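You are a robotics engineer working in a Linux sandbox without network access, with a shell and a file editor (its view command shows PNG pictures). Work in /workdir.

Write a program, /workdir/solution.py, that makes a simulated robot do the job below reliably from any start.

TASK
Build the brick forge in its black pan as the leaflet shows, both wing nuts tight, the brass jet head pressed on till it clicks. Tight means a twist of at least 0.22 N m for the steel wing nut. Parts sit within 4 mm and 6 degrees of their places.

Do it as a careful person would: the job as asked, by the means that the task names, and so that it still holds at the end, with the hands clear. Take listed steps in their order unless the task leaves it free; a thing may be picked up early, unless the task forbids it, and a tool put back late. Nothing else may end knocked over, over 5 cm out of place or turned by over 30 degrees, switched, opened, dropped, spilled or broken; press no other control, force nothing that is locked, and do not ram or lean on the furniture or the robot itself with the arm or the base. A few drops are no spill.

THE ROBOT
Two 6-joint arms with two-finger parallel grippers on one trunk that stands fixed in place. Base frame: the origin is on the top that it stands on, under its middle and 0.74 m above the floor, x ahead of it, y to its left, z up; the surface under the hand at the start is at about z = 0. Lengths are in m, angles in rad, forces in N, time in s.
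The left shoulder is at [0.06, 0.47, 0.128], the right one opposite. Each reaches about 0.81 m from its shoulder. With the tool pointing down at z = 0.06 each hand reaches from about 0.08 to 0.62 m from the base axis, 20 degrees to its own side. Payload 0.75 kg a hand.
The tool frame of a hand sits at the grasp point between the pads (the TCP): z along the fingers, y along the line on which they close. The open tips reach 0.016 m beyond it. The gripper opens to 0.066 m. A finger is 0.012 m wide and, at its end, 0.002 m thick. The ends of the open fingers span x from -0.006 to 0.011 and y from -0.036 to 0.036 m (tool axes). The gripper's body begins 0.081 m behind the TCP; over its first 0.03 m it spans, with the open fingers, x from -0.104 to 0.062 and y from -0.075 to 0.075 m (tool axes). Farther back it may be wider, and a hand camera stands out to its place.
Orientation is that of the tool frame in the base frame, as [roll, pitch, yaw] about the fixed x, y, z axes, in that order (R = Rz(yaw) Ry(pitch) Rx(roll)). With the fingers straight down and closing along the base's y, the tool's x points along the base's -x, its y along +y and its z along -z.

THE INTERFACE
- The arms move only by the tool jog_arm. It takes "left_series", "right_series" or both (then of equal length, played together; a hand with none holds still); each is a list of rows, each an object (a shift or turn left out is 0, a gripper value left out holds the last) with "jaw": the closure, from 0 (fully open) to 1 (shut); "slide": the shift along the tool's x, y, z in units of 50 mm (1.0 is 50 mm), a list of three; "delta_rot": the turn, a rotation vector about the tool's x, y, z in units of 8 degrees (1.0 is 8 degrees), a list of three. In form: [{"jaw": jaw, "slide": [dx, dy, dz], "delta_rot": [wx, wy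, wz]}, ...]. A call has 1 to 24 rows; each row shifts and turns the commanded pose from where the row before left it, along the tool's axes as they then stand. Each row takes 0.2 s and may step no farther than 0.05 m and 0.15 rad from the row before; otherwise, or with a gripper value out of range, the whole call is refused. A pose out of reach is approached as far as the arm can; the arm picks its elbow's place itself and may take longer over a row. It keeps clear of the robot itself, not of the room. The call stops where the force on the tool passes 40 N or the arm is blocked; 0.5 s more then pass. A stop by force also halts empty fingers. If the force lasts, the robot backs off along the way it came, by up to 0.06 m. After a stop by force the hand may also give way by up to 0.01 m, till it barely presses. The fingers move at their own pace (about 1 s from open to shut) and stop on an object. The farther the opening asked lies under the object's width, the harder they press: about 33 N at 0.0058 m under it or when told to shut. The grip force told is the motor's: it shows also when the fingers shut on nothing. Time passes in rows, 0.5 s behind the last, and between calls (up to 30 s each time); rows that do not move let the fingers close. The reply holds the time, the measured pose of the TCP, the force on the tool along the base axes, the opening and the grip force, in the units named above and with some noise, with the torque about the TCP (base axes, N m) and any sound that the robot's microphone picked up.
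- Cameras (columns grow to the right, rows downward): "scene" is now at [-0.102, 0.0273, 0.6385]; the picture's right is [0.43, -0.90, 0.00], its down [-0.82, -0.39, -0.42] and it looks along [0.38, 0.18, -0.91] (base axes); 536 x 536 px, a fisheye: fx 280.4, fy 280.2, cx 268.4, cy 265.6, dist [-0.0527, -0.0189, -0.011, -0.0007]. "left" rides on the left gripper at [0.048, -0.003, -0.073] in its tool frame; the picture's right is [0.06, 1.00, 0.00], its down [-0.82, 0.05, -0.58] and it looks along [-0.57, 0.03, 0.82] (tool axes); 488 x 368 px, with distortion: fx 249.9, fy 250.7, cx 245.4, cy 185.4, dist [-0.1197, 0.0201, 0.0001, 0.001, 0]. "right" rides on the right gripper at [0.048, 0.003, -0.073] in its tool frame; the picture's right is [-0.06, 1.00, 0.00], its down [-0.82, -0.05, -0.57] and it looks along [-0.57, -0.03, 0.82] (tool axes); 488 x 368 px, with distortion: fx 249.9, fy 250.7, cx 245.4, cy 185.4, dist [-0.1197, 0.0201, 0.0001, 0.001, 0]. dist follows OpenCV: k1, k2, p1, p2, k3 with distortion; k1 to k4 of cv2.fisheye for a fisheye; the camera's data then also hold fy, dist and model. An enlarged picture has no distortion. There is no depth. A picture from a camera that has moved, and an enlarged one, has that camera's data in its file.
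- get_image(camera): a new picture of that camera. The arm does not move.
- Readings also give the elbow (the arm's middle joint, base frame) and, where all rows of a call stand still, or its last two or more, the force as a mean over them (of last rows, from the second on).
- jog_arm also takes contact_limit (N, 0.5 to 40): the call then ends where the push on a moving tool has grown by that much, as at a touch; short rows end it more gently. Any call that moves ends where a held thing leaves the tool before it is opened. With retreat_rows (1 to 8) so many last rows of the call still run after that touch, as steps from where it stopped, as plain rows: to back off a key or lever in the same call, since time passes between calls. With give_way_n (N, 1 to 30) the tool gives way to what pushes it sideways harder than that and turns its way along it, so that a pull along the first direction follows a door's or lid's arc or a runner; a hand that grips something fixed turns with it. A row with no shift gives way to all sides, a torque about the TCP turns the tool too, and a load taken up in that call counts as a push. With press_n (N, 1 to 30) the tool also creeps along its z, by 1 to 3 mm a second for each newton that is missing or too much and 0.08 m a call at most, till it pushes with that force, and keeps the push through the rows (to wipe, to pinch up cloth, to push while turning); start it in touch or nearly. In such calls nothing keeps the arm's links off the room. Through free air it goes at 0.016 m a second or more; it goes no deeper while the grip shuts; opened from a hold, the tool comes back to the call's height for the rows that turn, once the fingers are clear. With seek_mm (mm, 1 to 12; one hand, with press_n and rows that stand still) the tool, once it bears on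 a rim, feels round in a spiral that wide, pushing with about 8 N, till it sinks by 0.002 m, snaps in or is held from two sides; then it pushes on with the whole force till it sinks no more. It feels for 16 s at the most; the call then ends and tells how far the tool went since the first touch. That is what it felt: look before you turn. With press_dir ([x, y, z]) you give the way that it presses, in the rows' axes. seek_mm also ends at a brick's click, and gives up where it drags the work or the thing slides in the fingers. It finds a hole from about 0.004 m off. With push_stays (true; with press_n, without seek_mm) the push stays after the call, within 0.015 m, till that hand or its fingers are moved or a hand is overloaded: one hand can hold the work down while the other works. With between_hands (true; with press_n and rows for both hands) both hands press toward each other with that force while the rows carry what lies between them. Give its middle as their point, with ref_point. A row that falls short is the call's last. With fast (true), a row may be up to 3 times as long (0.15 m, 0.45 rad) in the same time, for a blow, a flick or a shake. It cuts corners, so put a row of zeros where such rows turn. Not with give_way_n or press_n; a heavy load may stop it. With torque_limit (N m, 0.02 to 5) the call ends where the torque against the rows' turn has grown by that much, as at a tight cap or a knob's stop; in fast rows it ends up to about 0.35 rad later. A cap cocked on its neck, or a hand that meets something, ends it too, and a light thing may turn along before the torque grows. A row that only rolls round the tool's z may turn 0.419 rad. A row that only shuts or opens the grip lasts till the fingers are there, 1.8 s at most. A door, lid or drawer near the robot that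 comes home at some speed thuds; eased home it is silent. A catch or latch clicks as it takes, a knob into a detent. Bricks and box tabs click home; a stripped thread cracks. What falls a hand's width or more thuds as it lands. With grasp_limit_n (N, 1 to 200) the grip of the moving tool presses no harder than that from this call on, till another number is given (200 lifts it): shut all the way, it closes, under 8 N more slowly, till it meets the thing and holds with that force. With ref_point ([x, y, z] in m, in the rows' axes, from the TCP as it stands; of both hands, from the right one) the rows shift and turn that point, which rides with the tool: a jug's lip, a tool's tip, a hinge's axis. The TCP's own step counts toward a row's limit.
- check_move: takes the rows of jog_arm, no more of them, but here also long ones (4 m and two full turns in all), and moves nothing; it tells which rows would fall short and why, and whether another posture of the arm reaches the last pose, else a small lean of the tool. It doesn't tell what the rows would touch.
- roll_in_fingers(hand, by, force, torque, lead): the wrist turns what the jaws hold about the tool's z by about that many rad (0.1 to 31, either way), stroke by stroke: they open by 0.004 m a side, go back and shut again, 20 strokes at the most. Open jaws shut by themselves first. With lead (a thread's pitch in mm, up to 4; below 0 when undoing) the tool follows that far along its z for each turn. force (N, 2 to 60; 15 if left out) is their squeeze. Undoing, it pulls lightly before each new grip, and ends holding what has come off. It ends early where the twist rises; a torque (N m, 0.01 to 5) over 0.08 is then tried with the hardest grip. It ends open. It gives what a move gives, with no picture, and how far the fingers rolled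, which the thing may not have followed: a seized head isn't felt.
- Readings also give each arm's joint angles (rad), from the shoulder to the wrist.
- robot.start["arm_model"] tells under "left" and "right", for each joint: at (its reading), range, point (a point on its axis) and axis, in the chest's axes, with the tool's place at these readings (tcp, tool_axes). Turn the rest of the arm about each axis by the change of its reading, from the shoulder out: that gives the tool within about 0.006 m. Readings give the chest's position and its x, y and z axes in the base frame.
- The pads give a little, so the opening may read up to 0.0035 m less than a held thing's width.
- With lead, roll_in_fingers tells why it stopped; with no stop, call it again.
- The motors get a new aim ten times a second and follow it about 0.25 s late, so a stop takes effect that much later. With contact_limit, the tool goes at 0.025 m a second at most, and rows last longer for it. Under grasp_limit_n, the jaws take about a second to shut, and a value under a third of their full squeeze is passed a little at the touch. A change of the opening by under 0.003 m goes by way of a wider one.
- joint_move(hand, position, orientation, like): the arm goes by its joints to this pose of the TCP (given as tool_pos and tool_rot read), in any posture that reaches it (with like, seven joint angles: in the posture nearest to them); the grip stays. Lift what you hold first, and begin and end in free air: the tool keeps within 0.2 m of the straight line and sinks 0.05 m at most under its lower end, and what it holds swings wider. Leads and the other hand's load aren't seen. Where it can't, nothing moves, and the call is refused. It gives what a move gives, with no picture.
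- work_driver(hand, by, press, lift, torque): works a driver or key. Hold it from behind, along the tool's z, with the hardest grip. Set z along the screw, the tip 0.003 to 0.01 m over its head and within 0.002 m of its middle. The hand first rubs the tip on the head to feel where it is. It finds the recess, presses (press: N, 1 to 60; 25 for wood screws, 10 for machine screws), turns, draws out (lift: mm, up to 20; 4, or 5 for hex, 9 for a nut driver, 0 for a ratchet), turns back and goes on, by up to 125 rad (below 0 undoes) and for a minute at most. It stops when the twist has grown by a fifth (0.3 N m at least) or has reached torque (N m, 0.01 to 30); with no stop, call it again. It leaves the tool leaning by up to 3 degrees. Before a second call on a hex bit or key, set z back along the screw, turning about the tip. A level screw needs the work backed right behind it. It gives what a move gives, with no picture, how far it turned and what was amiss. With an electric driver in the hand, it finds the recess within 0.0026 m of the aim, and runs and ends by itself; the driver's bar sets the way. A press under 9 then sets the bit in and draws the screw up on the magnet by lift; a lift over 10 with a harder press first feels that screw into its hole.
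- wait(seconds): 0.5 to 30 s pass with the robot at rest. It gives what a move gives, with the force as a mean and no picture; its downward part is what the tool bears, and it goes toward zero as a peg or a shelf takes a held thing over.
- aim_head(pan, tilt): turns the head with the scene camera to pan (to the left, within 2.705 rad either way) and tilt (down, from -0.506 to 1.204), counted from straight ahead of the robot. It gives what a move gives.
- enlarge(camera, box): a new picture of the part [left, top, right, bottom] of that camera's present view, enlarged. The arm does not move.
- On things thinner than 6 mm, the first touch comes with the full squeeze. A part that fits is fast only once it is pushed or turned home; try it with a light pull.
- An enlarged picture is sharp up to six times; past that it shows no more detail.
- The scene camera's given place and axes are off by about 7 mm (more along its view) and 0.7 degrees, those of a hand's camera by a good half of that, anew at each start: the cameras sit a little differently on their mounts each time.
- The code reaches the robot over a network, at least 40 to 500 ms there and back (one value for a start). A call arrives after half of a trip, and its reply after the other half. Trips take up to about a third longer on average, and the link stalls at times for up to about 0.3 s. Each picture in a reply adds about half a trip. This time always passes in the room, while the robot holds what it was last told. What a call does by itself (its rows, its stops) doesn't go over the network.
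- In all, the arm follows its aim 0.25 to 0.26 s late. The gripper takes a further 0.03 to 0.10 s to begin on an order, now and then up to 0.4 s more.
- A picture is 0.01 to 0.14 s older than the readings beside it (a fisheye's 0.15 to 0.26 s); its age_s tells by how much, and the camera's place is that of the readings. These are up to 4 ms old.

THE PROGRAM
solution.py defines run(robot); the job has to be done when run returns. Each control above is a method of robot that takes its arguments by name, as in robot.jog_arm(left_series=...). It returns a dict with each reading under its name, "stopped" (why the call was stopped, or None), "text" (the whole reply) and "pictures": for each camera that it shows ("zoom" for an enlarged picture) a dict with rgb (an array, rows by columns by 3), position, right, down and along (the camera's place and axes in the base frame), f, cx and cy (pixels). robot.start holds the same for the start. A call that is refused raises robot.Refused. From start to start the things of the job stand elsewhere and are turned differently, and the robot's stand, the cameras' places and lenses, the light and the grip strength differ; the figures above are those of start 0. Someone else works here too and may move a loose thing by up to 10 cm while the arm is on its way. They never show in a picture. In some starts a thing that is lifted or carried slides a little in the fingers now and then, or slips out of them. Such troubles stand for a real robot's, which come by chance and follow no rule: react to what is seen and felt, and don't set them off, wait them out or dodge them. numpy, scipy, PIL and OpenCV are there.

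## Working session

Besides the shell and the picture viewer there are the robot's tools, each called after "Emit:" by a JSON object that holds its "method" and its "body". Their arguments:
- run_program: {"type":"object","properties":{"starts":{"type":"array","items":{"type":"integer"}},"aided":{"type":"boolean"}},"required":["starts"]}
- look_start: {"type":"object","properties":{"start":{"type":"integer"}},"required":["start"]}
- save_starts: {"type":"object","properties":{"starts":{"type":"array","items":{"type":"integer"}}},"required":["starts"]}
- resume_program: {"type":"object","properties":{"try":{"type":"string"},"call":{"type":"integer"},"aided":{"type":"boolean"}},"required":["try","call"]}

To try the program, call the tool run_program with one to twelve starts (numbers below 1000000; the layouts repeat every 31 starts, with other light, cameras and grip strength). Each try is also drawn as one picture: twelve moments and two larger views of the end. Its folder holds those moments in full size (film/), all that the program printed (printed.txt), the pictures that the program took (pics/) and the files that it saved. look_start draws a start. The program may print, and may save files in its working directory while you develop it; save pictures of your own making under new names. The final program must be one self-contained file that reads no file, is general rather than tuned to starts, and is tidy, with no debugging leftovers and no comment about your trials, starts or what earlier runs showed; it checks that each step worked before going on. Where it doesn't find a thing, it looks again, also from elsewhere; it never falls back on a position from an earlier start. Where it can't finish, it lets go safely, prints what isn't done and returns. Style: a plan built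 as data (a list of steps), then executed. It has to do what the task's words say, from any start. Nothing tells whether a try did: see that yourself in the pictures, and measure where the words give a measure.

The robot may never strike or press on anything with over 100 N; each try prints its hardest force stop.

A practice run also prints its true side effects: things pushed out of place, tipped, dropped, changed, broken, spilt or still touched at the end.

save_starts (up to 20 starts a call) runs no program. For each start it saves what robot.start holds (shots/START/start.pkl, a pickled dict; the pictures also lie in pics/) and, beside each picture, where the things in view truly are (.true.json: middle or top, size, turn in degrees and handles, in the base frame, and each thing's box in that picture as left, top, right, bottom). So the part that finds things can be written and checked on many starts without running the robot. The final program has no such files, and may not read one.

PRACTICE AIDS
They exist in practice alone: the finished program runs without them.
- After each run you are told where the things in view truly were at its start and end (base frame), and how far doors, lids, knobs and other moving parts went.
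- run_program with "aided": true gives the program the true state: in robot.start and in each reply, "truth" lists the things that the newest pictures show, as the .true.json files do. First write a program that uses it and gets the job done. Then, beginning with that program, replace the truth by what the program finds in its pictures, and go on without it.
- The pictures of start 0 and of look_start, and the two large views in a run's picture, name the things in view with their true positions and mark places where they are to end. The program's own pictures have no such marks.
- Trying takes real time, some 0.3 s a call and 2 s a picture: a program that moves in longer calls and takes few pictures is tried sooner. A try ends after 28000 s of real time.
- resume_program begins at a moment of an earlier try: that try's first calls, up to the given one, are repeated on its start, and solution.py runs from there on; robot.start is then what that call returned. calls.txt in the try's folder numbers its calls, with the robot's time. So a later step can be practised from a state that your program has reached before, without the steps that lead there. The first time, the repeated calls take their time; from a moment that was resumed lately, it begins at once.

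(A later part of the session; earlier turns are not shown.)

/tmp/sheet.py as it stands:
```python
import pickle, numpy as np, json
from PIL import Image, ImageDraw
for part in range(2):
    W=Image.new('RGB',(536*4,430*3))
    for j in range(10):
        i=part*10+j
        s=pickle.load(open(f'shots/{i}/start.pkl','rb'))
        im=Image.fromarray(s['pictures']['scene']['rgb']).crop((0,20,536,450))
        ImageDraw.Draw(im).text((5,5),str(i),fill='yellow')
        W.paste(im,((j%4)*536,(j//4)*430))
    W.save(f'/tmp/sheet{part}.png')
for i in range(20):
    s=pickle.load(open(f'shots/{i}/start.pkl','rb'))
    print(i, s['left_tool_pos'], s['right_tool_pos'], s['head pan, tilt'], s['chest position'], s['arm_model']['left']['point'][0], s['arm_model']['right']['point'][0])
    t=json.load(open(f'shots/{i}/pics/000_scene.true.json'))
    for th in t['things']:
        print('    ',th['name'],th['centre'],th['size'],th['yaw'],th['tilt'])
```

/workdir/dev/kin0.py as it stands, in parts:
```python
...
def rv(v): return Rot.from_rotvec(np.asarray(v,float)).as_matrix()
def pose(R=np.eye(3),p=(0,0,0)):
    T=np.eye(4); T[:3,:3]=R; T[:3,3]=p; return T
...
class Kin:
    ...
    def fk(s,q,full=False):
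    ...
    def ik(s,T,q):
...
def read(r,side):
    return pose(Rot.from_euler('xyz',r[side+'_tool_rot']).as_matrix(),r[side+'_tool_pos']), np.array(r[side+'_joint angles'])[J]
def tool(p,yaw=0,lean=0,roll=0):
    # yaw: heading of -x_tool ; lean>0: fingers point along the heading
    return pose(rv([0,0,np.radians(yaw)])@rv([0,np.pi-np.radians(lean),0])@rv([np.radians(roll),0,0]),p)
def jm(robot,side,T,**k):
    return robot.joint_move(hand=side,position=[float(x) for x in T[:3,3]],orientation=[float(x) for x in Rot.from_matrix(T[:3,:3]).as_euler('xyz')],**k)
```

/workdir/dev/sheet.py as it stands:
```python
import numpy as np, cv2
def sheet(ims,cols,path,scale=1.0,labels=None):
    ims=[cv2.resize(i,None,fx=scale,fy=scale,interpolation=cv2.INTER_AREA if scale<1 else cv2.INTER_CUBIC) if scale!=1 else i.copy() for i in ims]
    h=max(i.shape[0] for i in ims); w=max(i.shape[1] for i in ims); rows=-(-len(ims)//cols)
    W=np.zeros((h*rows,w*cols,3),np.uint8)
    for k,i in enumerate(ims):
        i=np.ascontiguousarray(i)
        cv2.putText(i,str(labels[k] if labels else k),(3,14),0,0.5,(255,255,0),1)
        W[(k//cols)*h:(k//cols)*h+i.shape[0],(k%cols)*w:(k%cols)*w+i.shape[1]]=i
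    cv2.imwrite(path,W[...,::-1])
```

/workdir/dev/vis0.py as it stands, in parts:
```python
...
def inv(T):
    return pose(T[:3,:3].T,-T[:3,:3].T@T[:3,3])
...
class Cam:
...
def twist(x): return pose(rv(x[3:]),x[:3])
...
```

View /tmp/a.png

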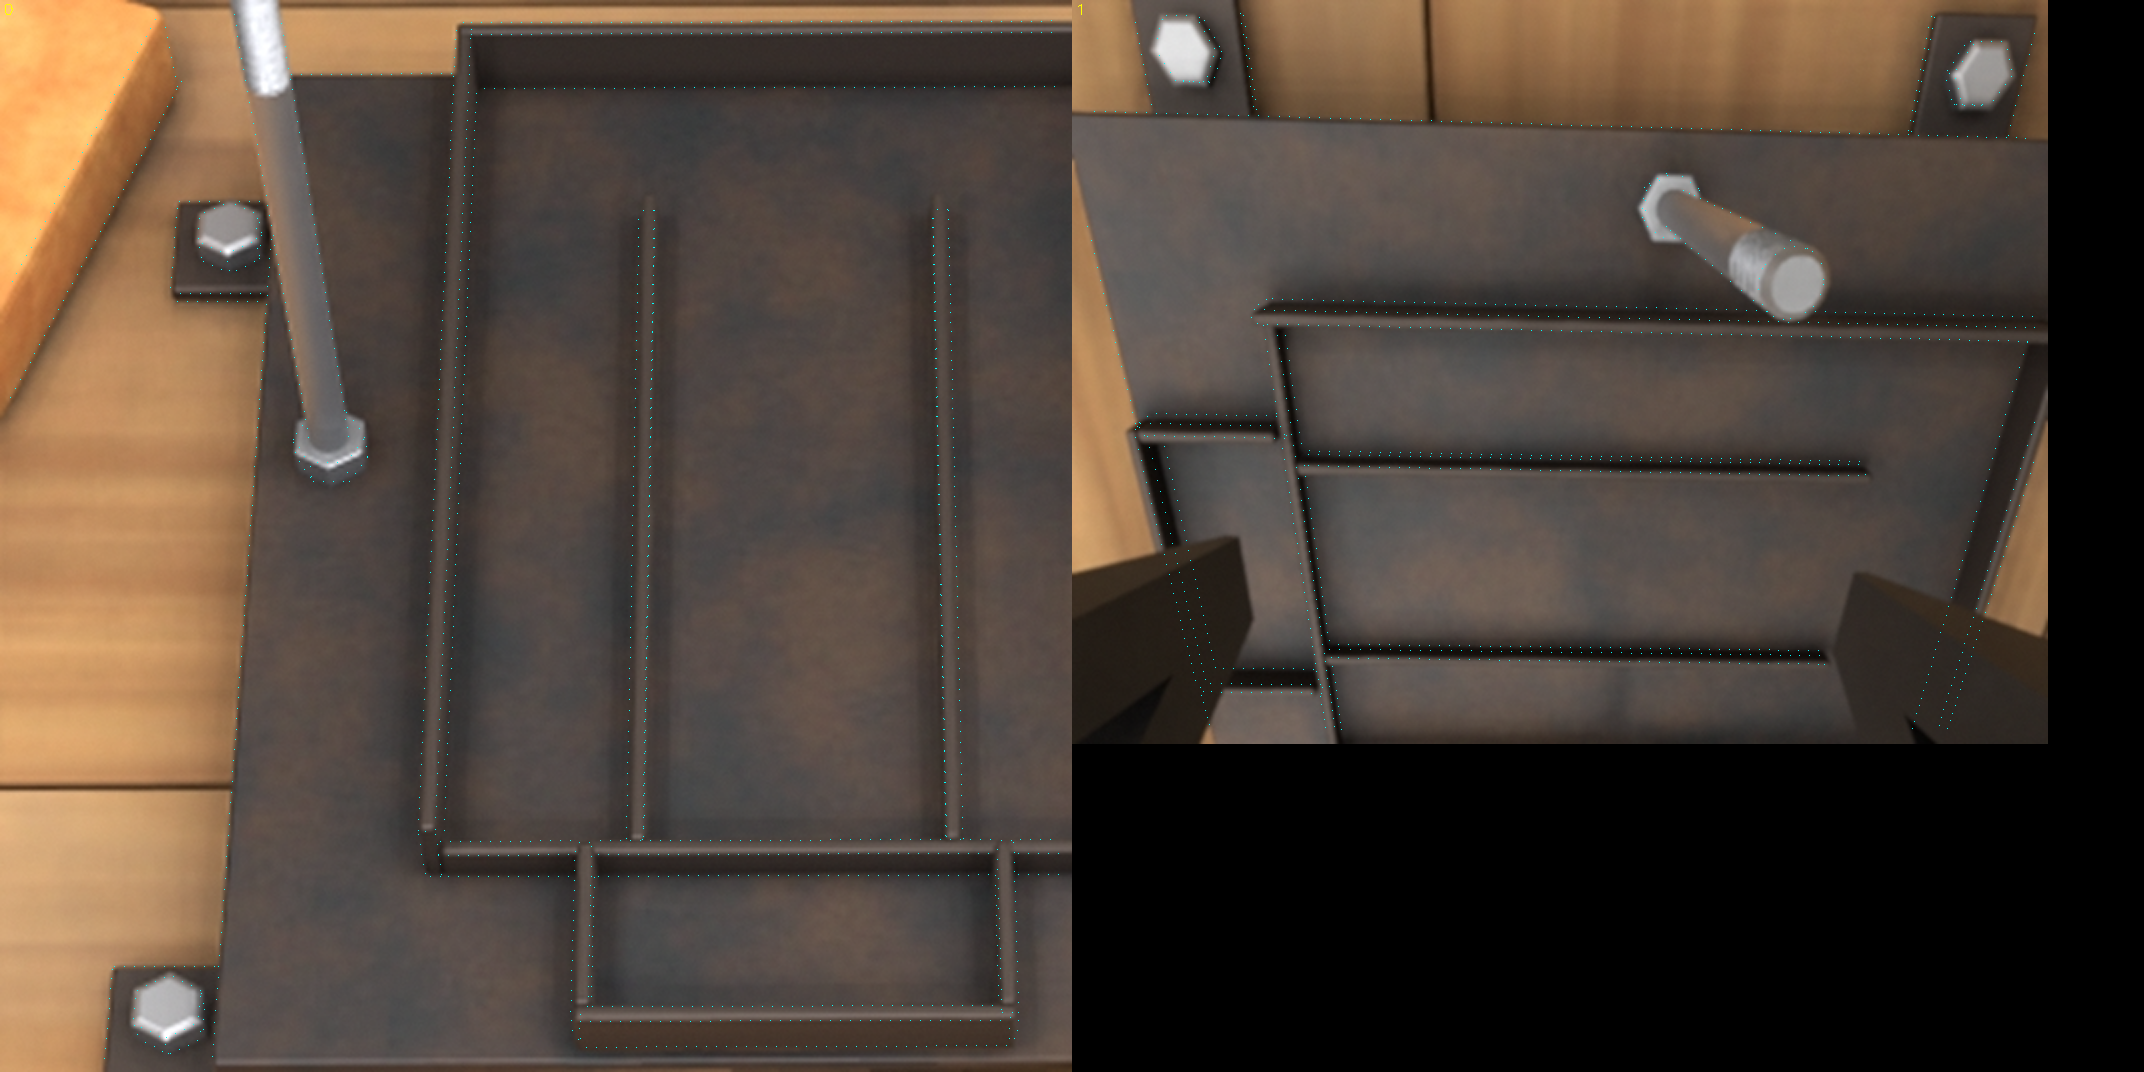

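```bash
cd /workdir/dev; cat > kfit.py <<'EOF'
from ba0 import *
from scipy.optimize import least_squares
np.set_printoptions(linewidth=200,suppress=True,precision=2)
log=pickle.load(open('/workdir/runs/005_start0/log.pkl','rb'))
out,Ts,P,Tsc,fs,bias=pickle.load(open('/tmp/ba1.pkl','rb'))
def grav(K,q):
    T,Jm,Pj,A=K.fk(q,True)
    ms=[(0.8,(Pj[1]+Pj[2])/2+.3*(Pj[2]-Pj[1])/2,1),(0.35,(Pj[2]+Pj[3])/2,2),(0.4,(Pj[3]+Pj[4])/2,3),(0.15,(Pj[4]+Pj[5])/2,4),(0.6,T[:3,3]-0.09*T[:3,2],5)]
    return np.array([sum(A[j]@np.cross(c-Pj[j],[0,0,-9.81*m]) for m,c,l in ms if l>=j) for j in range(6)])
for side in ('left','right'):
    K=Kin(log[0]['r'],side); D=[]
    for i,(s,T,_) in out.items():
        if s!=side: continue
        Tt,q=read(log[i-1]['r'],side); q=K.ik(Tt,q); qc=K.ik(log[i-1]['T'],q); c=Cam(log[i+1]['r']['pictures']['zoom'])
        D.append((i,q,qc,c.T0,T,inv(Tt)@c.T0,grav(K,q)))
    M=D[0][5].copy(); M[:3,3]=np.mean([d[5][:3,3] for d in D],0); M[:3,:3]=Rot.from_matrix([d[5][:3,:3] for d in D]).mean().as_matrix()
    print(side,M[:3,3]*1e3,np.std([d[5][:3,3] for d in D],0)*1e3)
    for name,use in (('offs',(0,0,0)),('flex',(1,0,0)),('flex+gsign',(1,1,0)),('all',(1,1,1))):
        def res(x,raw=False):
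            R=[]
            for i,q,qc,T0,T,_,g in D:
                q=K.ik(T0@inv(M),q)
                qt=q+x[:6]+use[0]*x[12:18]*g+use[1]*x[18:24]*np.tanh(g/0.02)+use[2]*x[24:30]*np.tanh((qc-q-np.array([0,-.02,-.008,0,0,0]))/.002)
                F=K.fk(qt)@M@twist(x[6:12]); R.append(np.r_[(T[:3,3]-F[:3,3])*1e3,np.degrees(Rot.from_matrix(T[:3,:3]@F[:3,:3].T).as_rotvec())])
            R=np.array(R)
            if raw: return R
            return np.r_[(R/[.5,.5,.5,.15,.15,.15]).ravel(),x/np.r_[[.05]*6,[.004]*3,[.007]*3,[.05]*6,[.02]*12]]
        r=least_squares(res,np.zeros(30),loss='soft_l1',max_nfev=8); x=r.x; R=res(x,True)
        print(name,'rms',np.sqrt((R**2).mean(0)),'\n  offs',np.degrees(x[:6]),'mount',x[6:9]*1e3,np.degrees(x[9:12]),'\n  flex',np.degrees(x[12:18]),'gs',np.degrees(x[18:24]),'dir',np.degrees(x[24:]))
        if name=='flex':
            for d,e in zip(D,R): print(d[0],e,d[6],np.degrees(d[1]-d[2]))
EOF
OMP_NUM_THREADS=1 python3 kfit.py
```

```text
left [ 47.34  -2.43 -73.34] [0.78 0.56 0.22]
offs rms [2.6  2.01 1.55 0.61 1.13 0.48] 
  offs [ 0.95  0.14 -0.33 -0.7  -0.42 -0.68] mount [ 2.44 -4.56 -0.22] [-0.22 -0.33  0.57] 
  flex [0. 0. 0. 0. 0. 0.] gs [0. 0. 0. 0. 0. 0.] dir [0. 0. 0. 0. 0. 0.]
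flex rms [1.36 1.49 1.51 0.76 1.5  1.18] 
  offs [ 0.81 -0.02 -0.04 -0.34 -0.13 -0.39] mount [ 3.07 -3.58  1.75] [-0.12 -0.17  0.34] 
  flex [-0.    0.03 -0.16 -0.01  0.01  0.  ] gs [0. 0. 0. 0. 0. 0.] dir [0. 0. 0. 0. 0. 0.]
12 [ 0.12  0.44 -1.78  0.25 -2.   -1.19] [ 0.    7.56  3.56  0.11  0.04 -0.  ] [ 0.06  0.22  1.02  0.21  0.01 -0.35]
15 [ 0.08 -0.68 -1.16  0.2  -1.64 -1.19] [ 0.    7.41  3.62  0.02  0.09 -0.  ] [ 0.06  2.13 -0.22  0.11  0.48  0.09]
18 [ 0.64 -1.58  0.03  0.34 -0.8  -0.89] [ 0.    7.72  3.48  0.   -0.01  0.  ] [ 0.07  0.32  0.89 -0.11 -0.22  0.35]
21 [ 0.07 -0.09 -0.23  0.55 -0.68 -1.18] [ 0.    7.4   3.5  -0.   -0.03  0.  ] [ 0.04  1.83  0.27  0.01 -0.    0.15]
24 [-0.1  -0.18 -0.15  0.48 -1.8  -1.55] [ 0.    7.52  3.61  0.28  0.07 -0.  ] [-0.1   0.52  0.45  0.38  0.35 -0.17]
27 [-0.13  3.16  2.1   0.41 -1.5  -1.41] [ 0.    7.09  3.8   0.04  0.28 -0.  ] [ 0.04  1.9   0.29 -0.18 -0.06  0.13]
30 [-0.06  0.31 -2.77  0.13 -2.16 -1.1 ] [ 0.    6.92  3.52 -0.   -0.01  0.  ] [-0.19  0.38  0.85 -0.01 -0.21 -0.5 ]
33 [ 0.24 -0.46 -2.88 -0.   -2.06 -0.49] [ 0.    7.13  3.39 -0.18 -0.04  0.  ] [ 0.06  0.38  0.8  -0.12 -0.08  0.14]
36 [ 0.68  0.26 -2.91 -0.02 -1.8  -1.04] [ 0.    5.76  3.56 -0.17  0.05 -0.  ] [ 0.18  1.65  0.09 -0.05  0.14  0.09]
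39 [ 0.74 -1.67 -0.46  0.   -1.23 -1.27] [ 0.    6.48  3.41  0.15 -0.12  0.  ] [-0.04  0.21  0.95  0.27 -0.32 -0.27]
42 [-0.24 -0.19  0.64  0.67 -0.66 -1.17] [ 0.    6.33  3.5   0.   -0.03  0.  ] [ 0.05  1.83 -0.13 -0.02  0.48  0.08]
45 [-1.64  3.71  0.43  1.01 -1.59 -1.21] [ 0.    6.31  3.51  0.   -0.02 -0.  ] [ 0.06  1.55  0.28 -0.07  0.02 -0.22]
48 [-4.45 -0.33  1.51  1.97 -0.8  -1.26] [ 0.    5.23  3.51  0.   -0.02 -0.  ] [ 0.08  1.31  0.23 -0.09 -0.01  0.47]
51 [-0.51  1.97 -0.4   0.57 -1.32 -1.16] [ 0.    2.33  3.52 -0.   -0.01  0.  ] [-0.13  0.76  0.13  0.08  0.05 -0.23]
54 [-0.3   0.24  1.06  0.6  -0.75 -1.16] [ 0.    2.33  3.52 -0.   -0.01  0.  ] [-0.13  0.7   0.18  0.02  0.01 -0.03]
57 [-0.07  1.68  0.73  1.08 -1.   -0.95] [ 0.    6.98  3.5  -0.   -0.01  0.  ] [ 0.    0.25  1.05  0.03 -0.33 -0.2 ]
60 [-3.73  1.23  1.91  1.94 -0.78 -1.03] [ 0.    6.98  3.5   0.   -0.01 -0.  ] [-0.01  0.3   1.   -0.01 -0.3   0.19]
63 [-0.2  -0.64 -1.57 -0.19 -1.77 -1.33] [ 0.    3.33  3.48 -0.   -0.02  0.  ] [-0.18  1.11  0.04  0.07  0.24 -0.28]
66 [ 0.61 -1.85 -0.79 -0.31 -1.71 -1.21] [ 0.    5.02  3.5  -0.   -0.01  0.  ] [ 0.01  0.17  0.86 -0.03 -0.13 -0.25]
69 [-0.15 -2.02  0.08  0.03 -1.67 -1.37] [ 0.    5.32  3.44  0.1  -0.08 -0.  ] [-0.21  0.12  1.    0.28 -0.37 -0.24]
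72 [ 0.06  0.53 -1.64  0.23 -1.99 -1.21] [ 0.    7.57  3.56  0.11  0.05 -0.  ] [-0.07  0.31  0.94  0.06 -0.21  0.09]
flex+gsign rms [1.41 1.46 1.54 0.76 1.49 1.19] 
  offs [ 0.81 -0.02 -0.04 -0.34 -0.12 -0.39] mount [ 2.99 -3.55  1.66] [-0.12 -0.17  0.34] 
  flex [ 0.    0.04 -0.15 -0.01  0.01  0.  ] gs [ 0.   -0.02 -0.04 -0.07  0.09  0.  ] dir [0. 0. 0. 0. 0. 0.]
all rms [1.34 1.5  1.45 0.77 1.45 1.15] 
  offs [ 0.65 -0.02 -0.04 -0.36 -0.12 -0.37] mount [ 2.85 -3.53  2.14] [-0.11 -0.17  0.32] 
  flex [-0.    0.03 -0.15 -0.01  0.01  0.  ] gs [ 0.   -0.02 -0.04 -0.08  0.1   0.  ] dir [ 0.31  0.05 -0.02  0.03 -0.01 -0.12]
right [ 47.47   2.27 -73.33] [0.46 0.33 0.15]
offs rms [1.9  1.18 4.23 0.21 0.39 0.52] 
  offs [-0.01  0.52  0.39 -0.2   0.32 -0.39] mount [0.32 1.44 5.93] [ 0.21  0.18 -0.34] 
  flex [0. 0. 0. 0. 0. 0.] gs [0. 0. 0. 0. 0. 0.] dir [0. 0. 0. 0. 0. 0.]
flex rms [2.12 1.19 1.09 0.22 0.43 0.75] 
  offs [-0.07  0.18  0.05 -0.21  0.15 -0.29] mount [0.61 4.36 1.8 ] [ 0.13  0.14 -0.25] 
  flex [ 0.    0.05  0.16 -0.02  0.   -0.  ] gs [0. 0. 0. 0. 0. 0.] dir [0. 0. 0. 0. 0. 0.]
75 [ 0.47 -0.17  0.83 -0.01 -0.08  0.73] [0.   7.56 3.55 0.11 0.04 0.  ] [ 0.11  0.18  1.05  0.13  0.04 -0.3 ]
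78 [ 0.4  -1.01  0.68  0.02  0.04  0.98] [0.   7.39 3.62 0.02 0.1  0.  ] [0.09 1.95 0.02 0.   0.27 0.25]
81 [-0.06 -1.75  2.13 -0.19  0.35  0.83] [ 0.    7.72  3.48  0.   -0.01 -0.  ] [-0.01  0.38  0.86 -0.08 -0.3   0.11]
84 [ 2.57  0.58  0.41 -0.28 -0.12  0.41] [0.   7.62 3.59 0.28 0.06 0.  ] [-0.14  1.93  0.14  0.46  0.18 -0.38]
87 [4.6  1.45 0.81 0.13 1.09 0.62] [ 0.    4.66  3.36  0.   -0.02 -0.  ] [ 0.23  1.28  0.15 -0.19  0.12  0.07]
90 [ 0.64 -1.12  0.01 -0.1   0.48  0.74] [ 0.    4.64  3.36 -0.   -0.02 -0.  ] [ 0.09  1.37  0.12  0.04  0.03 -0.02]
93 [ 2.52  2.36 -0.63 -0.42 -0.39  0.78] [ 0.    5.    3.4  -0.   -0.01  0.  ] [-0.11  0.34  0.64  0.04 -0.09 -0.42]
96 [ 0.37 -0.21 -0.24 -0.12  0.18  0.78] [ 0.    5.88  3.38  0.   -0.01 -0.  ] [ 0.06  0.25  0.81 -0.06 -0.11  0.24]
99 [ 2.14  0.4  -2.01 -0.17  0.19  0.83] [ 0.    1.46  3.52 -0.   -0.01 -0.  ] [-0.16  0.64  0.03  0.12 -0.17 -0.37]
102 [ 2.29  0.74 -0.95 -0.34  0.11  0.69] [0.   4.04 3.67 0.14 0.18 0.  ] [-0.13  0.12  0.9   0.32  0.09 -0.06]
flex+gsign rms [2.14 1.15 1.08 0.18 0.39 0.77] 
  offs [-0.07  0.16  0.04 -0.19  0.15 -0.28] mount [0.55 4.59 1.38] [ 0.14  0.14 -0.24] 
  flex [ 0.    0.04  0.15 -0.02  0.   -0.  ] gs [ 0.    0.16  0.04 -0.09 -0.02 -0.  ] dir [0. 0. 0. 0. 0. 0.]
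all rms [2.17 1.2  1.18 0.16 0.39 0.79] 
  offs [-0.08  0.15  0.05 -0.18  0.14 -0.26] mount [0.49 4.63 1.5 ] [ 0.14  0.13 -0.23] 
  flex [-0.    0.04  0.15 -0.01  0.   -0.  ] gs [ 0.    0.15  0.04 -0.08 -0.02 -0.  ] dir [ 0.08  0.06  0.02  0.05  0.02 -0.06]
```

```bash
cd /workdir/dev; python3 - <<'EOF'
s=open('kfit.py').read()
s=s.replace("r=least_squares(res,np.zeros(30),loss='soft_l1',max_nfev=8); x=r.x;","""x=np.zeros(30)
        for it in range(4):
            r0=res(x); Jm=np.array([(res(x+1e-5*e)-r0)/1e-5 for e in np.eye(30)]).T; w=1/np.sqrt(1+(r0/3)**2) if it else np.ones(len(r0)); w[-30:]=1
            x=x-np.linalg.lstsq(Jm*w[:,None],r0*w,rcond=None)[0]
       """).replace("q=K.ik(T0@inv(M),q)\n","pass\n").replace("    print(side,M","    D=[(d[0],K.ik(d[3]@inv(M),d[1]))+d[2:] for d in D]\n    print(side,M")
open('kfit.py','w').write(s)
EOF
OMP_NUM_THREADS=1 python3 kfit.py
```

```text
left [ 47.34  -2.43 -73.34] [0.78 0.56 0.22]
offs rms [1.58 1.41 1.23 0.15 0.17 0.05] 
  offs [ 1.23  0.12 -0.22 -1.88 -0.67 -1.47] mount [ 2.04 -2.6   0.7 ] [-0.42 -0.33 -0.21] 
  flex [0. 0. 0. 0. 0. 0.] gs [0. 0. 0. 0. 0. 0.] dir [0. 0. 0. 0. 0. 0.]
flex rms [1.28 1.56 0.98 0.16 0.19 0.05] 
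  offs [ 1.25 -0.48  0.48 -1.87 -0.66 -1.45] mount [ 1.99 -2.63  1.1 ] [-0.41 -0.31 -0.2 ] 
  flex [ 0.    0.08 -0.18  0.08  0.21  0.01] gs [0. 0. 0. 0. 0. 0.] dir [0. 0. 0. 0. 0. 0.]
12 [-0.04  0.72 -0.86 -0.02 -0.28 -0.07] [ 0.    7.56  3.56  0.11  0.04 -0.  ] [-0.01  0.35  0.82  0.24  0.14 -0.43]
15 [ 0.   -0.55 -0.74 -0.   -0.29  0.11] [ 0.    7.41  3.62  0.02  0.09 -0.  ] [-0.    2.1  -0.19  0.05  0.45  0.06]
18 [ 0.86 -0.54 -0.24 -0.09  0.1   0.02] [ 0.    7.72  3.48  0.   -0.01  0.  ] [-0.06  0.29  0.95 -0.1  -0.18  0.23]
21 [ 0.38  0.68 -1.11 -0.23  0.08 -0.  ] [ 0.    7.4   3.5  -0.   -0.03  0.  ] [-0.14  1.75  0.39  0.05 -0.04  0.01]
24 [ 0.2  -0.04 -0.14  0.23 -0.05  0.01] [ 0.    7.52  3.61  0.28  0.07 -0.  ] [-0.2   0.65  0.29  0.39  0.38 -0.24]
27 [ 0.12  3.    2.14  0.03 -0.02 -0.01] [ 0.    7.09  3.8   0.04  0.28 -0.  ] [-0.03  1.85  0.42 -0.13 -0.14  0.05]
30 [-0.29  0.04 -1.29 -0.07 -0.27 -0.  ] [ 0.    6.92  3.52 -0.   -0.01  0.  ] [-0.25  0.48  0.66 -0.04 -0.11 -0.57]
33 [ 0.02  0.13 -0.46 -0.19 -0.23  0.05] [ 0.    7.13  3.39 -0.18 -0.04  0.  ] [-0.03  0.54  0.54 -0.09  0.02  0.  ]
36 [ 0.32 -0.69 -1.52 -0.11 -0.21  0.04] [ 0.    5.76  3.56 -0.17  0.05 -0.  ] [0.06 1.59 0.16 0.01 0.1  0.  ]
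39 [ 0.26 -1.43 -0.05  0.03  0.14  0.07] [ 0.    6.48  3.41  0.15 -0.12  0.  ] [-0.09  0.22  0.98  0.22 -0.35 -0.29]
42 [-0.36  0.11 -0.25 -0.06  0.05  0.02] [ 0.    6.33  3.5   0.   -0.03  0.  ] [-0.07  1.79 -0.08 -0.06  0.47 -0.12]
45 [-1.25  3.01  1.36 -0.32 -0.02  0.01] [ 0.    6.31  3.51  0.   -0.02 -0.  ] [-0.07  1.77 -0.05 -0.04  0.14 -0.35]
48 [-3.82 -0.67  0.52  0.32 -0.17 -0.07] [ 0.    5.23  3.51  0.   -0.02 -0.  ] [-0.13  1.51 -0.07 -0.12  0.06  0.22]
51 [-1.28 -0.11  0.45  0.02  0.23  0.05] [ 0.    2.33  3.52 -0.   -0.01  0.  ] [-0.23  0.84  0.11  0.06 -0.03 -0.33]
54 [-1.05 -1.29  0.64  0.1   0.28  0.04] [ 0.    2.33  3.52 -0.   -0.01  0.  ] [-0.33  0.67  0.22  0.04  0.02 -0.23]
57 [-0.56  1.84  1.51  0.17  0.05  0.03] [ 0.    6.98  3.5  -0.   -0.01  0.  ] [-0.04  0.37  0.81  0.07 -0.23 -0.24]
60 [-3.29  1.48  1.66  0.14 -0.26 -0.08] [ 0.    6.98  3.5   0.   -0.01 -0.  ] [-0.15  0.61  0.48 -0.   -0.04  0.07]
63 [-1.6  -2.19 -0.51  0.12  0.08  0.02] [ 0.    3.33  3.48 -0.   -0.02  0.  ] [-0.31  1.11  0.    0.01  0.25 -0.46]
66 [-0.34 -2.84  0.33  0.17  0.14  0.09] [ 0.    5.02  3.5  -0.   -0.01  0.  ] [-0.11  0.21  0.84 -0.   -0.14 -0.37]
69 [-0.79 -2.81  0.35  0.23  0.27  0.05] [ 0.    5.32  3.44  0.1  -0.08 -0.  ] [-0.31  0.14  0.94  0.26 -0.38 -0.31]
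72 [-0.09  0.8  -0.73 -0.04 -0.26 -0.09] [ 0.    7.57  3.56  0.11  0.05 -0.  ] [-0.1   0.41  0.78  0.05 -0.14  0.09]
flex+gsign rms [1.24 1.57 0.97 0.17 0.18 0.05] 
  offs [ 1.25 -0.43  0.51 -1.87 -0.73 -1.45] mount [ 2.05 -2.54  0.96] [-0.41 -0.3  -0.2 ] 
  flex [-0.    0.08 -0.2   0.45  1.09  0.01] gs [ 0.   -0.07  0.08 -0.08 -0.11  0.07] dir [0. 0. 0. 0. 0. 0.]
all rms [1.14 1.53 1.   0.16 0.18 0.05] 
  offs [ 1.22 -0.47  0.82 -1.86 -0.61 -1.45] mount [ 2.08 -2.74  1.38] [-0.43 -0.3  -0.2 ] 
  flex [ 0.    0.09 -0.33 -0.09  1.31  0.01] gs [ 0.   -0.08  0.13 -0.04 -0.09  0.08] dir [ 0.07  0.05  0.05 -0.08  0.04  0.04]
right [ 47.47   2.27 -73.33] [0.46 0.33 0.15]
offs rms [1.36 0.83 0.84 0.09 0.3  0.1 ] 
  offs [-0.2   0.62 -0.27 -0.36  1.13 -1.44] mount [2.07 1.73 4.18] [0.14 0.27 0.14] 
  flex [0. 0. 0. 0. 0. 0.] gs [0. 0. 0. 0. 0. 0.] dir [0. 0. 0. 0. 0. 0.]
flex rms [1.27 0.86 0.64 0.11 0.3  0.1 ] 
  offs [-0.19  0.79 -2.21 -0.37  1.06 -1.43] mount [2.08 1.97 3.97] [0.15 0.29 0.15] 
  flex [ 0.   -0.03  0.58 -0.25 -0.41 -0.  ] gs [0. 0. 0. 0. 0. 0.] dir [0. 0. 0. 0. 0. 0.]
75 [-0.32  0.47  0.09 -0.04 -0.02  0.07] [0.   7.56 3.55 0.11 0.04 0.  ] [ 0.07  0.18  1.06  0.12 -0.03 -0.34]
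78 [-0.11 -0.46  0.08  0.08 -0.1   0.18] [0.   7.39 3.62 0.02 0.1  0.  ] [0.07 1.88 0.13 0.02 0.2  0.21]
81 [ 0.11  0.57  0.82 -0.03  0.03  0.1 ] [ 0.    7.72  3.48  0.   -0.01 -0.  ] [-0.07  0.14  1.31 -0.11 -0.51  0.05]
84 [ 0.32  0.55 -0.43 -0.12  0.04 -0.1 ] [0.   7.62 3.59 0.28 0.06 0.  ] [-0.21  1.91  0.13  0.5   0.12 -0.44]
87 [ 3.53  0.75  1.02  0.05  0.92 -0.18] [ 0.    4.66  3.36  0.   -0.02 -0.  ] [ 0.19  1.33  0.07 -0.14  0.2   0.05]
90 [-0.41 -0.26  0.04  0.17 -0.07 -0.07] [ 0.    4.64  3.36 -0.   -0.02 -0.  ] [ 0.    1.35  0.12 -0.01  0.07 -0.07]
93 [ 0.16  1.83 -0.11 -0.15 -0.19 -0.05] [ 0.    5.    3.4  -0.   -0.01  0.  ] [-0.26  0.45  0.55  0.   -0.06 -0.57]
96 [-0.24 -1.14 -0.39 -0.19  0.04 -0.03] [ 0.    5.88  3.38  0.   -0.01 -0.  ] [ 0.05  0.27  0.78 -0.12 -0.03  0.24]
99 [ 1.61 -0.95 -1.39  0.09  0.01  0.05] [ 0.    1.46  3.52 -0.   -0.01 -0.  ] [-0.07  0.65 -0.01  0.02 -0.11 -0.29]
102 [ 0.78 -0.36  0.11  0.05  0.1  -0.01] [0.   4.04 3.67 0.14 0.18 0.  ] [-0.19  0.08  0.92  0.44  0.07 -0.2 ]
flex+gsign rms [1.27 0.85 0.63 0.11 0.3  0.1 ] 
  offs [-0.19  0.68 -1.98 -0.37  1.07 -1.43] mount [2.07 1.95 4.01] [0.15 0.29 0.15] 
  flex [-0.   -0.03  0.6  -0.3  -0.25 -0.  ] gs [-0.    0.11 -0.32  0.02 -0.02 -0.01] dir [0. 0. 0. 0. 0. 0.]
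all rms [1.35 0.89 0.6  0.14 0.24 0.09] 
  offs [-0.19  0.7  -1.86 -0.44  0.97 -1.44] mount [1.95 2.24 3.68] [0.19 0.24 0.12] 
  flex [ 0.   -0.03  0.58  0.18 -0.62 -0.  ] gs [-0.    0.11 -0.3   0.24 -0.07 -0.01] dir [-0.03 -0.01 -0.01  0.28 -0.06  0.05]
```

```bash
cd /workdir; cat > solution.py <<'EOF'
import sys,time; sys.path.insert(0,'/workdir/dev')
from kin0 import *
def rawpx(p,P):
    R=np.array([p['right'],p['down'],p['along']]); Q=R@(np.asarray(P)-p['position']); x=Q[:2]/Q[2]; r=np.hypot(*x); d=p['dist']
    if p['model']=='fisheye':
        t=np.arctan(r); k=t*(1+d[0]*t**2+d[1]*t**4+d[2]*t**6+d[3]*t**8)/r
    else: k=1+d[0]*r*r+d[1]*r**4
    return x*k*[p['f'],p['fy']]+[p['cx'],p['cy']]
def run(robot):
    log=[]
    def rec(tag,r,**k):
        log.append(dict(tag=tag,r=r,**k)); return r
    def zoom(cam,p,P,h):
        u=rawpx(p,P); H,W=p['rgb'].shape[:2]; u=np.clip(u,h,[W-h,H-h])
        t=time.time(); rec('pic',robot.enlarge(camera=cam,box=[int(u[0]-h),int(u[1]-h),int(u[0]+h),int(u[1]+h)]),side=cam); print('zoom s',time.time()-t)
    rec('start',robot.start)
    jm(robot,'left',tool([0.25,0.62,0.3],0)); jm(robot,'right',tool([0.25,-0.62,0.3],0))
    rec('head',robot.aim_head(pan=0,tilt=1.1))
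    sp=rec('pic',robot.get_image(camera='scene'))['pictures']['scene']
    for P in ([.165,.109,.03],[.117,.005,.01],[.168,-.312,.06],[.308,.299,.04],[.355,-.26,.03]): zoom('scene',sp,P,45)
    for ro in (0,90,45):
        z=np.array([0,-1,0.]); v=np.array([.2,0,.3])-sp['position']; v/=np.linalg.norm(v); R=np.array([v,np.cross(z,v),z]).T@rv([0,0,np.radians(ro)])
        try: jm(robot,'left',pose(R,[.2,-.03,.3]))
        except robot.Refused as e: print(e); continue
        rec('move',robot.wait(seconds=1),side='left'); zoom('scene',sp,[.2,.05,.3],90); zoom('scene',sp,[.2,0.01,.3],50)
    jm(robot,'left',tool([0.25,0.2,0.25],0))
    for j in (0,.5,1,0):
        rec('move',robot.jog_arm(left_series=[{'jaw':j}]),side='left'); t=time.time(); rec('pic',robot.get_image(camera='left'),side='left'); print('raw s',time.time()-t)
        rec('pic',robot.enlarge(camera='left',box=[0,0,488,368]),side='left'); rec('pic',robot.enlarge(camera='left',box=[105,105,385,315]),side='left')
    views={'left':[([.117,.005,.012],[.117,.05,.07],-90,15,60),([.117,.005,.012],[.125,.03,.07],-70,0,60),([.027,.262,.012],[.05,.24,.07],-160,0,60),([.165,.109,.04],[.165,.16,.11],-90,10,110)],
           'right':[([.233,-.058,.027],[.21,-.12,.09],70,25,80),([.168,-.312,.06],[.2,-.24,.15],-110,-5,120),([.168,-.312,.06],[.16,-.15,.1],-90,0,120),([.355,-.26,.04],[.30,-.2,.12],-40,10,100),([.3865,-.089,.14],[.37,-.13,.17],70,25,80),([.27,0,.03],[.27,-.08,.11],90,25,110)]}
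    for side in views:
        for P,p,y,l,h in views[side]:
            try: jm(robot,side,tool([p[0],p[1],.22],y,l)); jm(robot,side,tool(p,y,l))
            except robot.Refused as e: print('refused',p,y,l,e); continue
            rec('move',robot.wait(seconds=0.5),side=side)
            pp=rec('pic',robot.get_image(camera=side),side=side)['pictures'][side]; zoom(side,pp,P,h)
            jm(robot,side,tool([p[0],p[1],.24],y,l))
        jm(robot,side,tool([0.25,0.62 if side=='left' else -0.62,0.3],0))
    pickle.dump(log,open('log.pkl','wb'))
EOF
```

```text
(no output)
```

Emit:
{"method": "run_program", "body": {"starts": [0], "aided": true}}

```text
start 0: the program ran to its end; ended at 92 s after 100 calls; force stops 0; side effects: none; picture: runs/006_start0/film.png
truly, at the start (base frame, m): orange hearth tile middle [0.443, 0.178, 0.013], turned 71.0 degrees; back wall brick middle [0.579, 0.315, 0.043], turned -83.0 degrees; long wall brick middle [0.308, 0.299, 0.043], turned -101.0 degrees; long wall brick middle [0.291, 0.393, 0.043], turned -93.0 degrees; orange door brick middle [0.165, 0.109, 0.028], turned 103.0 degrees; forge roof middle [0.355, -0.26, 0.031], turned 173.0 degrees; burner tube middle [0.168, -0.312, 0.058], turned -127.0 degrees; steel wing nut middle [0.117, 0.005, 0.013], turned 21.0 degrees; steel wing nut middle [0.027, 0.262, 0.013], turned -72.0 degrees; brass jet head middle [0.233, -0.058, 0.027], turned -38.0 degrees; leaflet middle [0.601, -0.355, 0.133], turned -91.0 degrees
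truly, at the end (base frame, m): orange hearth tile middle [0.443, 0.178, 0.013], turned 71.0 degrees; back wall brick middle [0.579, 0.315, 0.043], turned -83.0 degrees; long wall brick middle [0.308, 0.299, 0.043], turned -101.0 degrees; long wall brick middle [0.291, 0.393, 0.043], turned -93.0 degrees; orange door brick middle [0.165, 0.109, 0.028], turned 103.0 degrees; forge roof middle [0.355, -0.26, 0.031], turned 173.0 degrees; burner tube middle [0.168, -0.312, 0.058], turned -127.0 degrees; steel wing nut middle [0.105, -0.082, 0.013], turned 22.0 degrees; steel wing nut middle [0.027, 0.262, 0.013], turned -72.0 degrees; brass jet head middle [0.233, -0.058, 0.027], turned -38.0 degrees
zoom s 1.882199764251709
zoom s 2.0368576049804688
zoom s 1.8587865829467773
zoom s 1.4764115810394287
zoom s 1.7802815437316895
zoom s 2.7735390663146973
zoom s 2.3630833625793457
zoom s 1.9748578071594238
zoom s 2.1513116359710693
zoom s 1.8443934917449951
zoom s 2.025336503982544
raw s 1.1833512783050537
raw s 1.3051578998565674
raw s 1.3680052757263184
raw s 1.9315240383148193
zoom s 1.0656397342681885
zoom s 1.1355783939361572
zoom s 1.1949474811553955
zoom s 1.1746373176574707
zoom s 1.19191575050354
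zoom s 1.1716432571411133
zoom s 0.8928020000457764
zoom s 0.8691091537475586
zoom s 0.8804821968078613
zoom s 1.1146340370178223
```

```bash
cd /workdir; python3 - <<'EOF'
import sys; sys.path.insert(0,'dev')
from sheet import *
import pickle
log=pickle.load(open('runs/006_start0/log.pkl','rb'))
z=[(i,l['r']['pictures']['zoom']) for i,l in enumerate(log) if l['tag']=='pic' and 'zoom' in l['r']['pictures']]
print([(i,p['rgb'].shape[:2],p['f']) for i,p in z])
sheet([p['rgb'] for i,p in z[:12]],4,'/tmp/a.png',0.85,labels=[i for i,p in z[:12]])
z=z[12:16]+z[19:]
sheet([p['rgb'] for i,p in z],4,'/tmp/b.png',0.85,labels=[i for i,p in z])
EOF
```

```text
[(3, (536, 536), 1563.5), (4, (536, 536), 1589.8), (5, (536, 536), 1223.3), (6, (536, 536), 1277.3), (7, (536, 536), 1346.8), (9, (536, 536), 666.5), (10, (536, 536), 1352.1), (12, (536, 536), 666.5), (13, (536, 536), 1352.1), (15, (536, 536), 666.5), (16, (536, 536), 1352.1), (19, (372, 488), 208.9), (20, (372, 488), 404.4), (23, (372, 488), 208.9), (24, (372, 488), 404.4), (27, (372, 488), 208.9), (28, (372, 488), 404.4), (31, (372, 488), 208.9), (32, (372, 488), 404.4), (35, (372, 488), 763.7), (38, (372, 488), 755.3), (41, (372, 488), 744.7), (44, (372, 488), 402.0), (47, (372, 488), 565.8), (50, (372, 488), 365.3), (53, (372, 488), 354.6), (56, (372, 488), 446.8), (59, (372, 488), 568.4), (62, (372, 488), 400.8)]
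```

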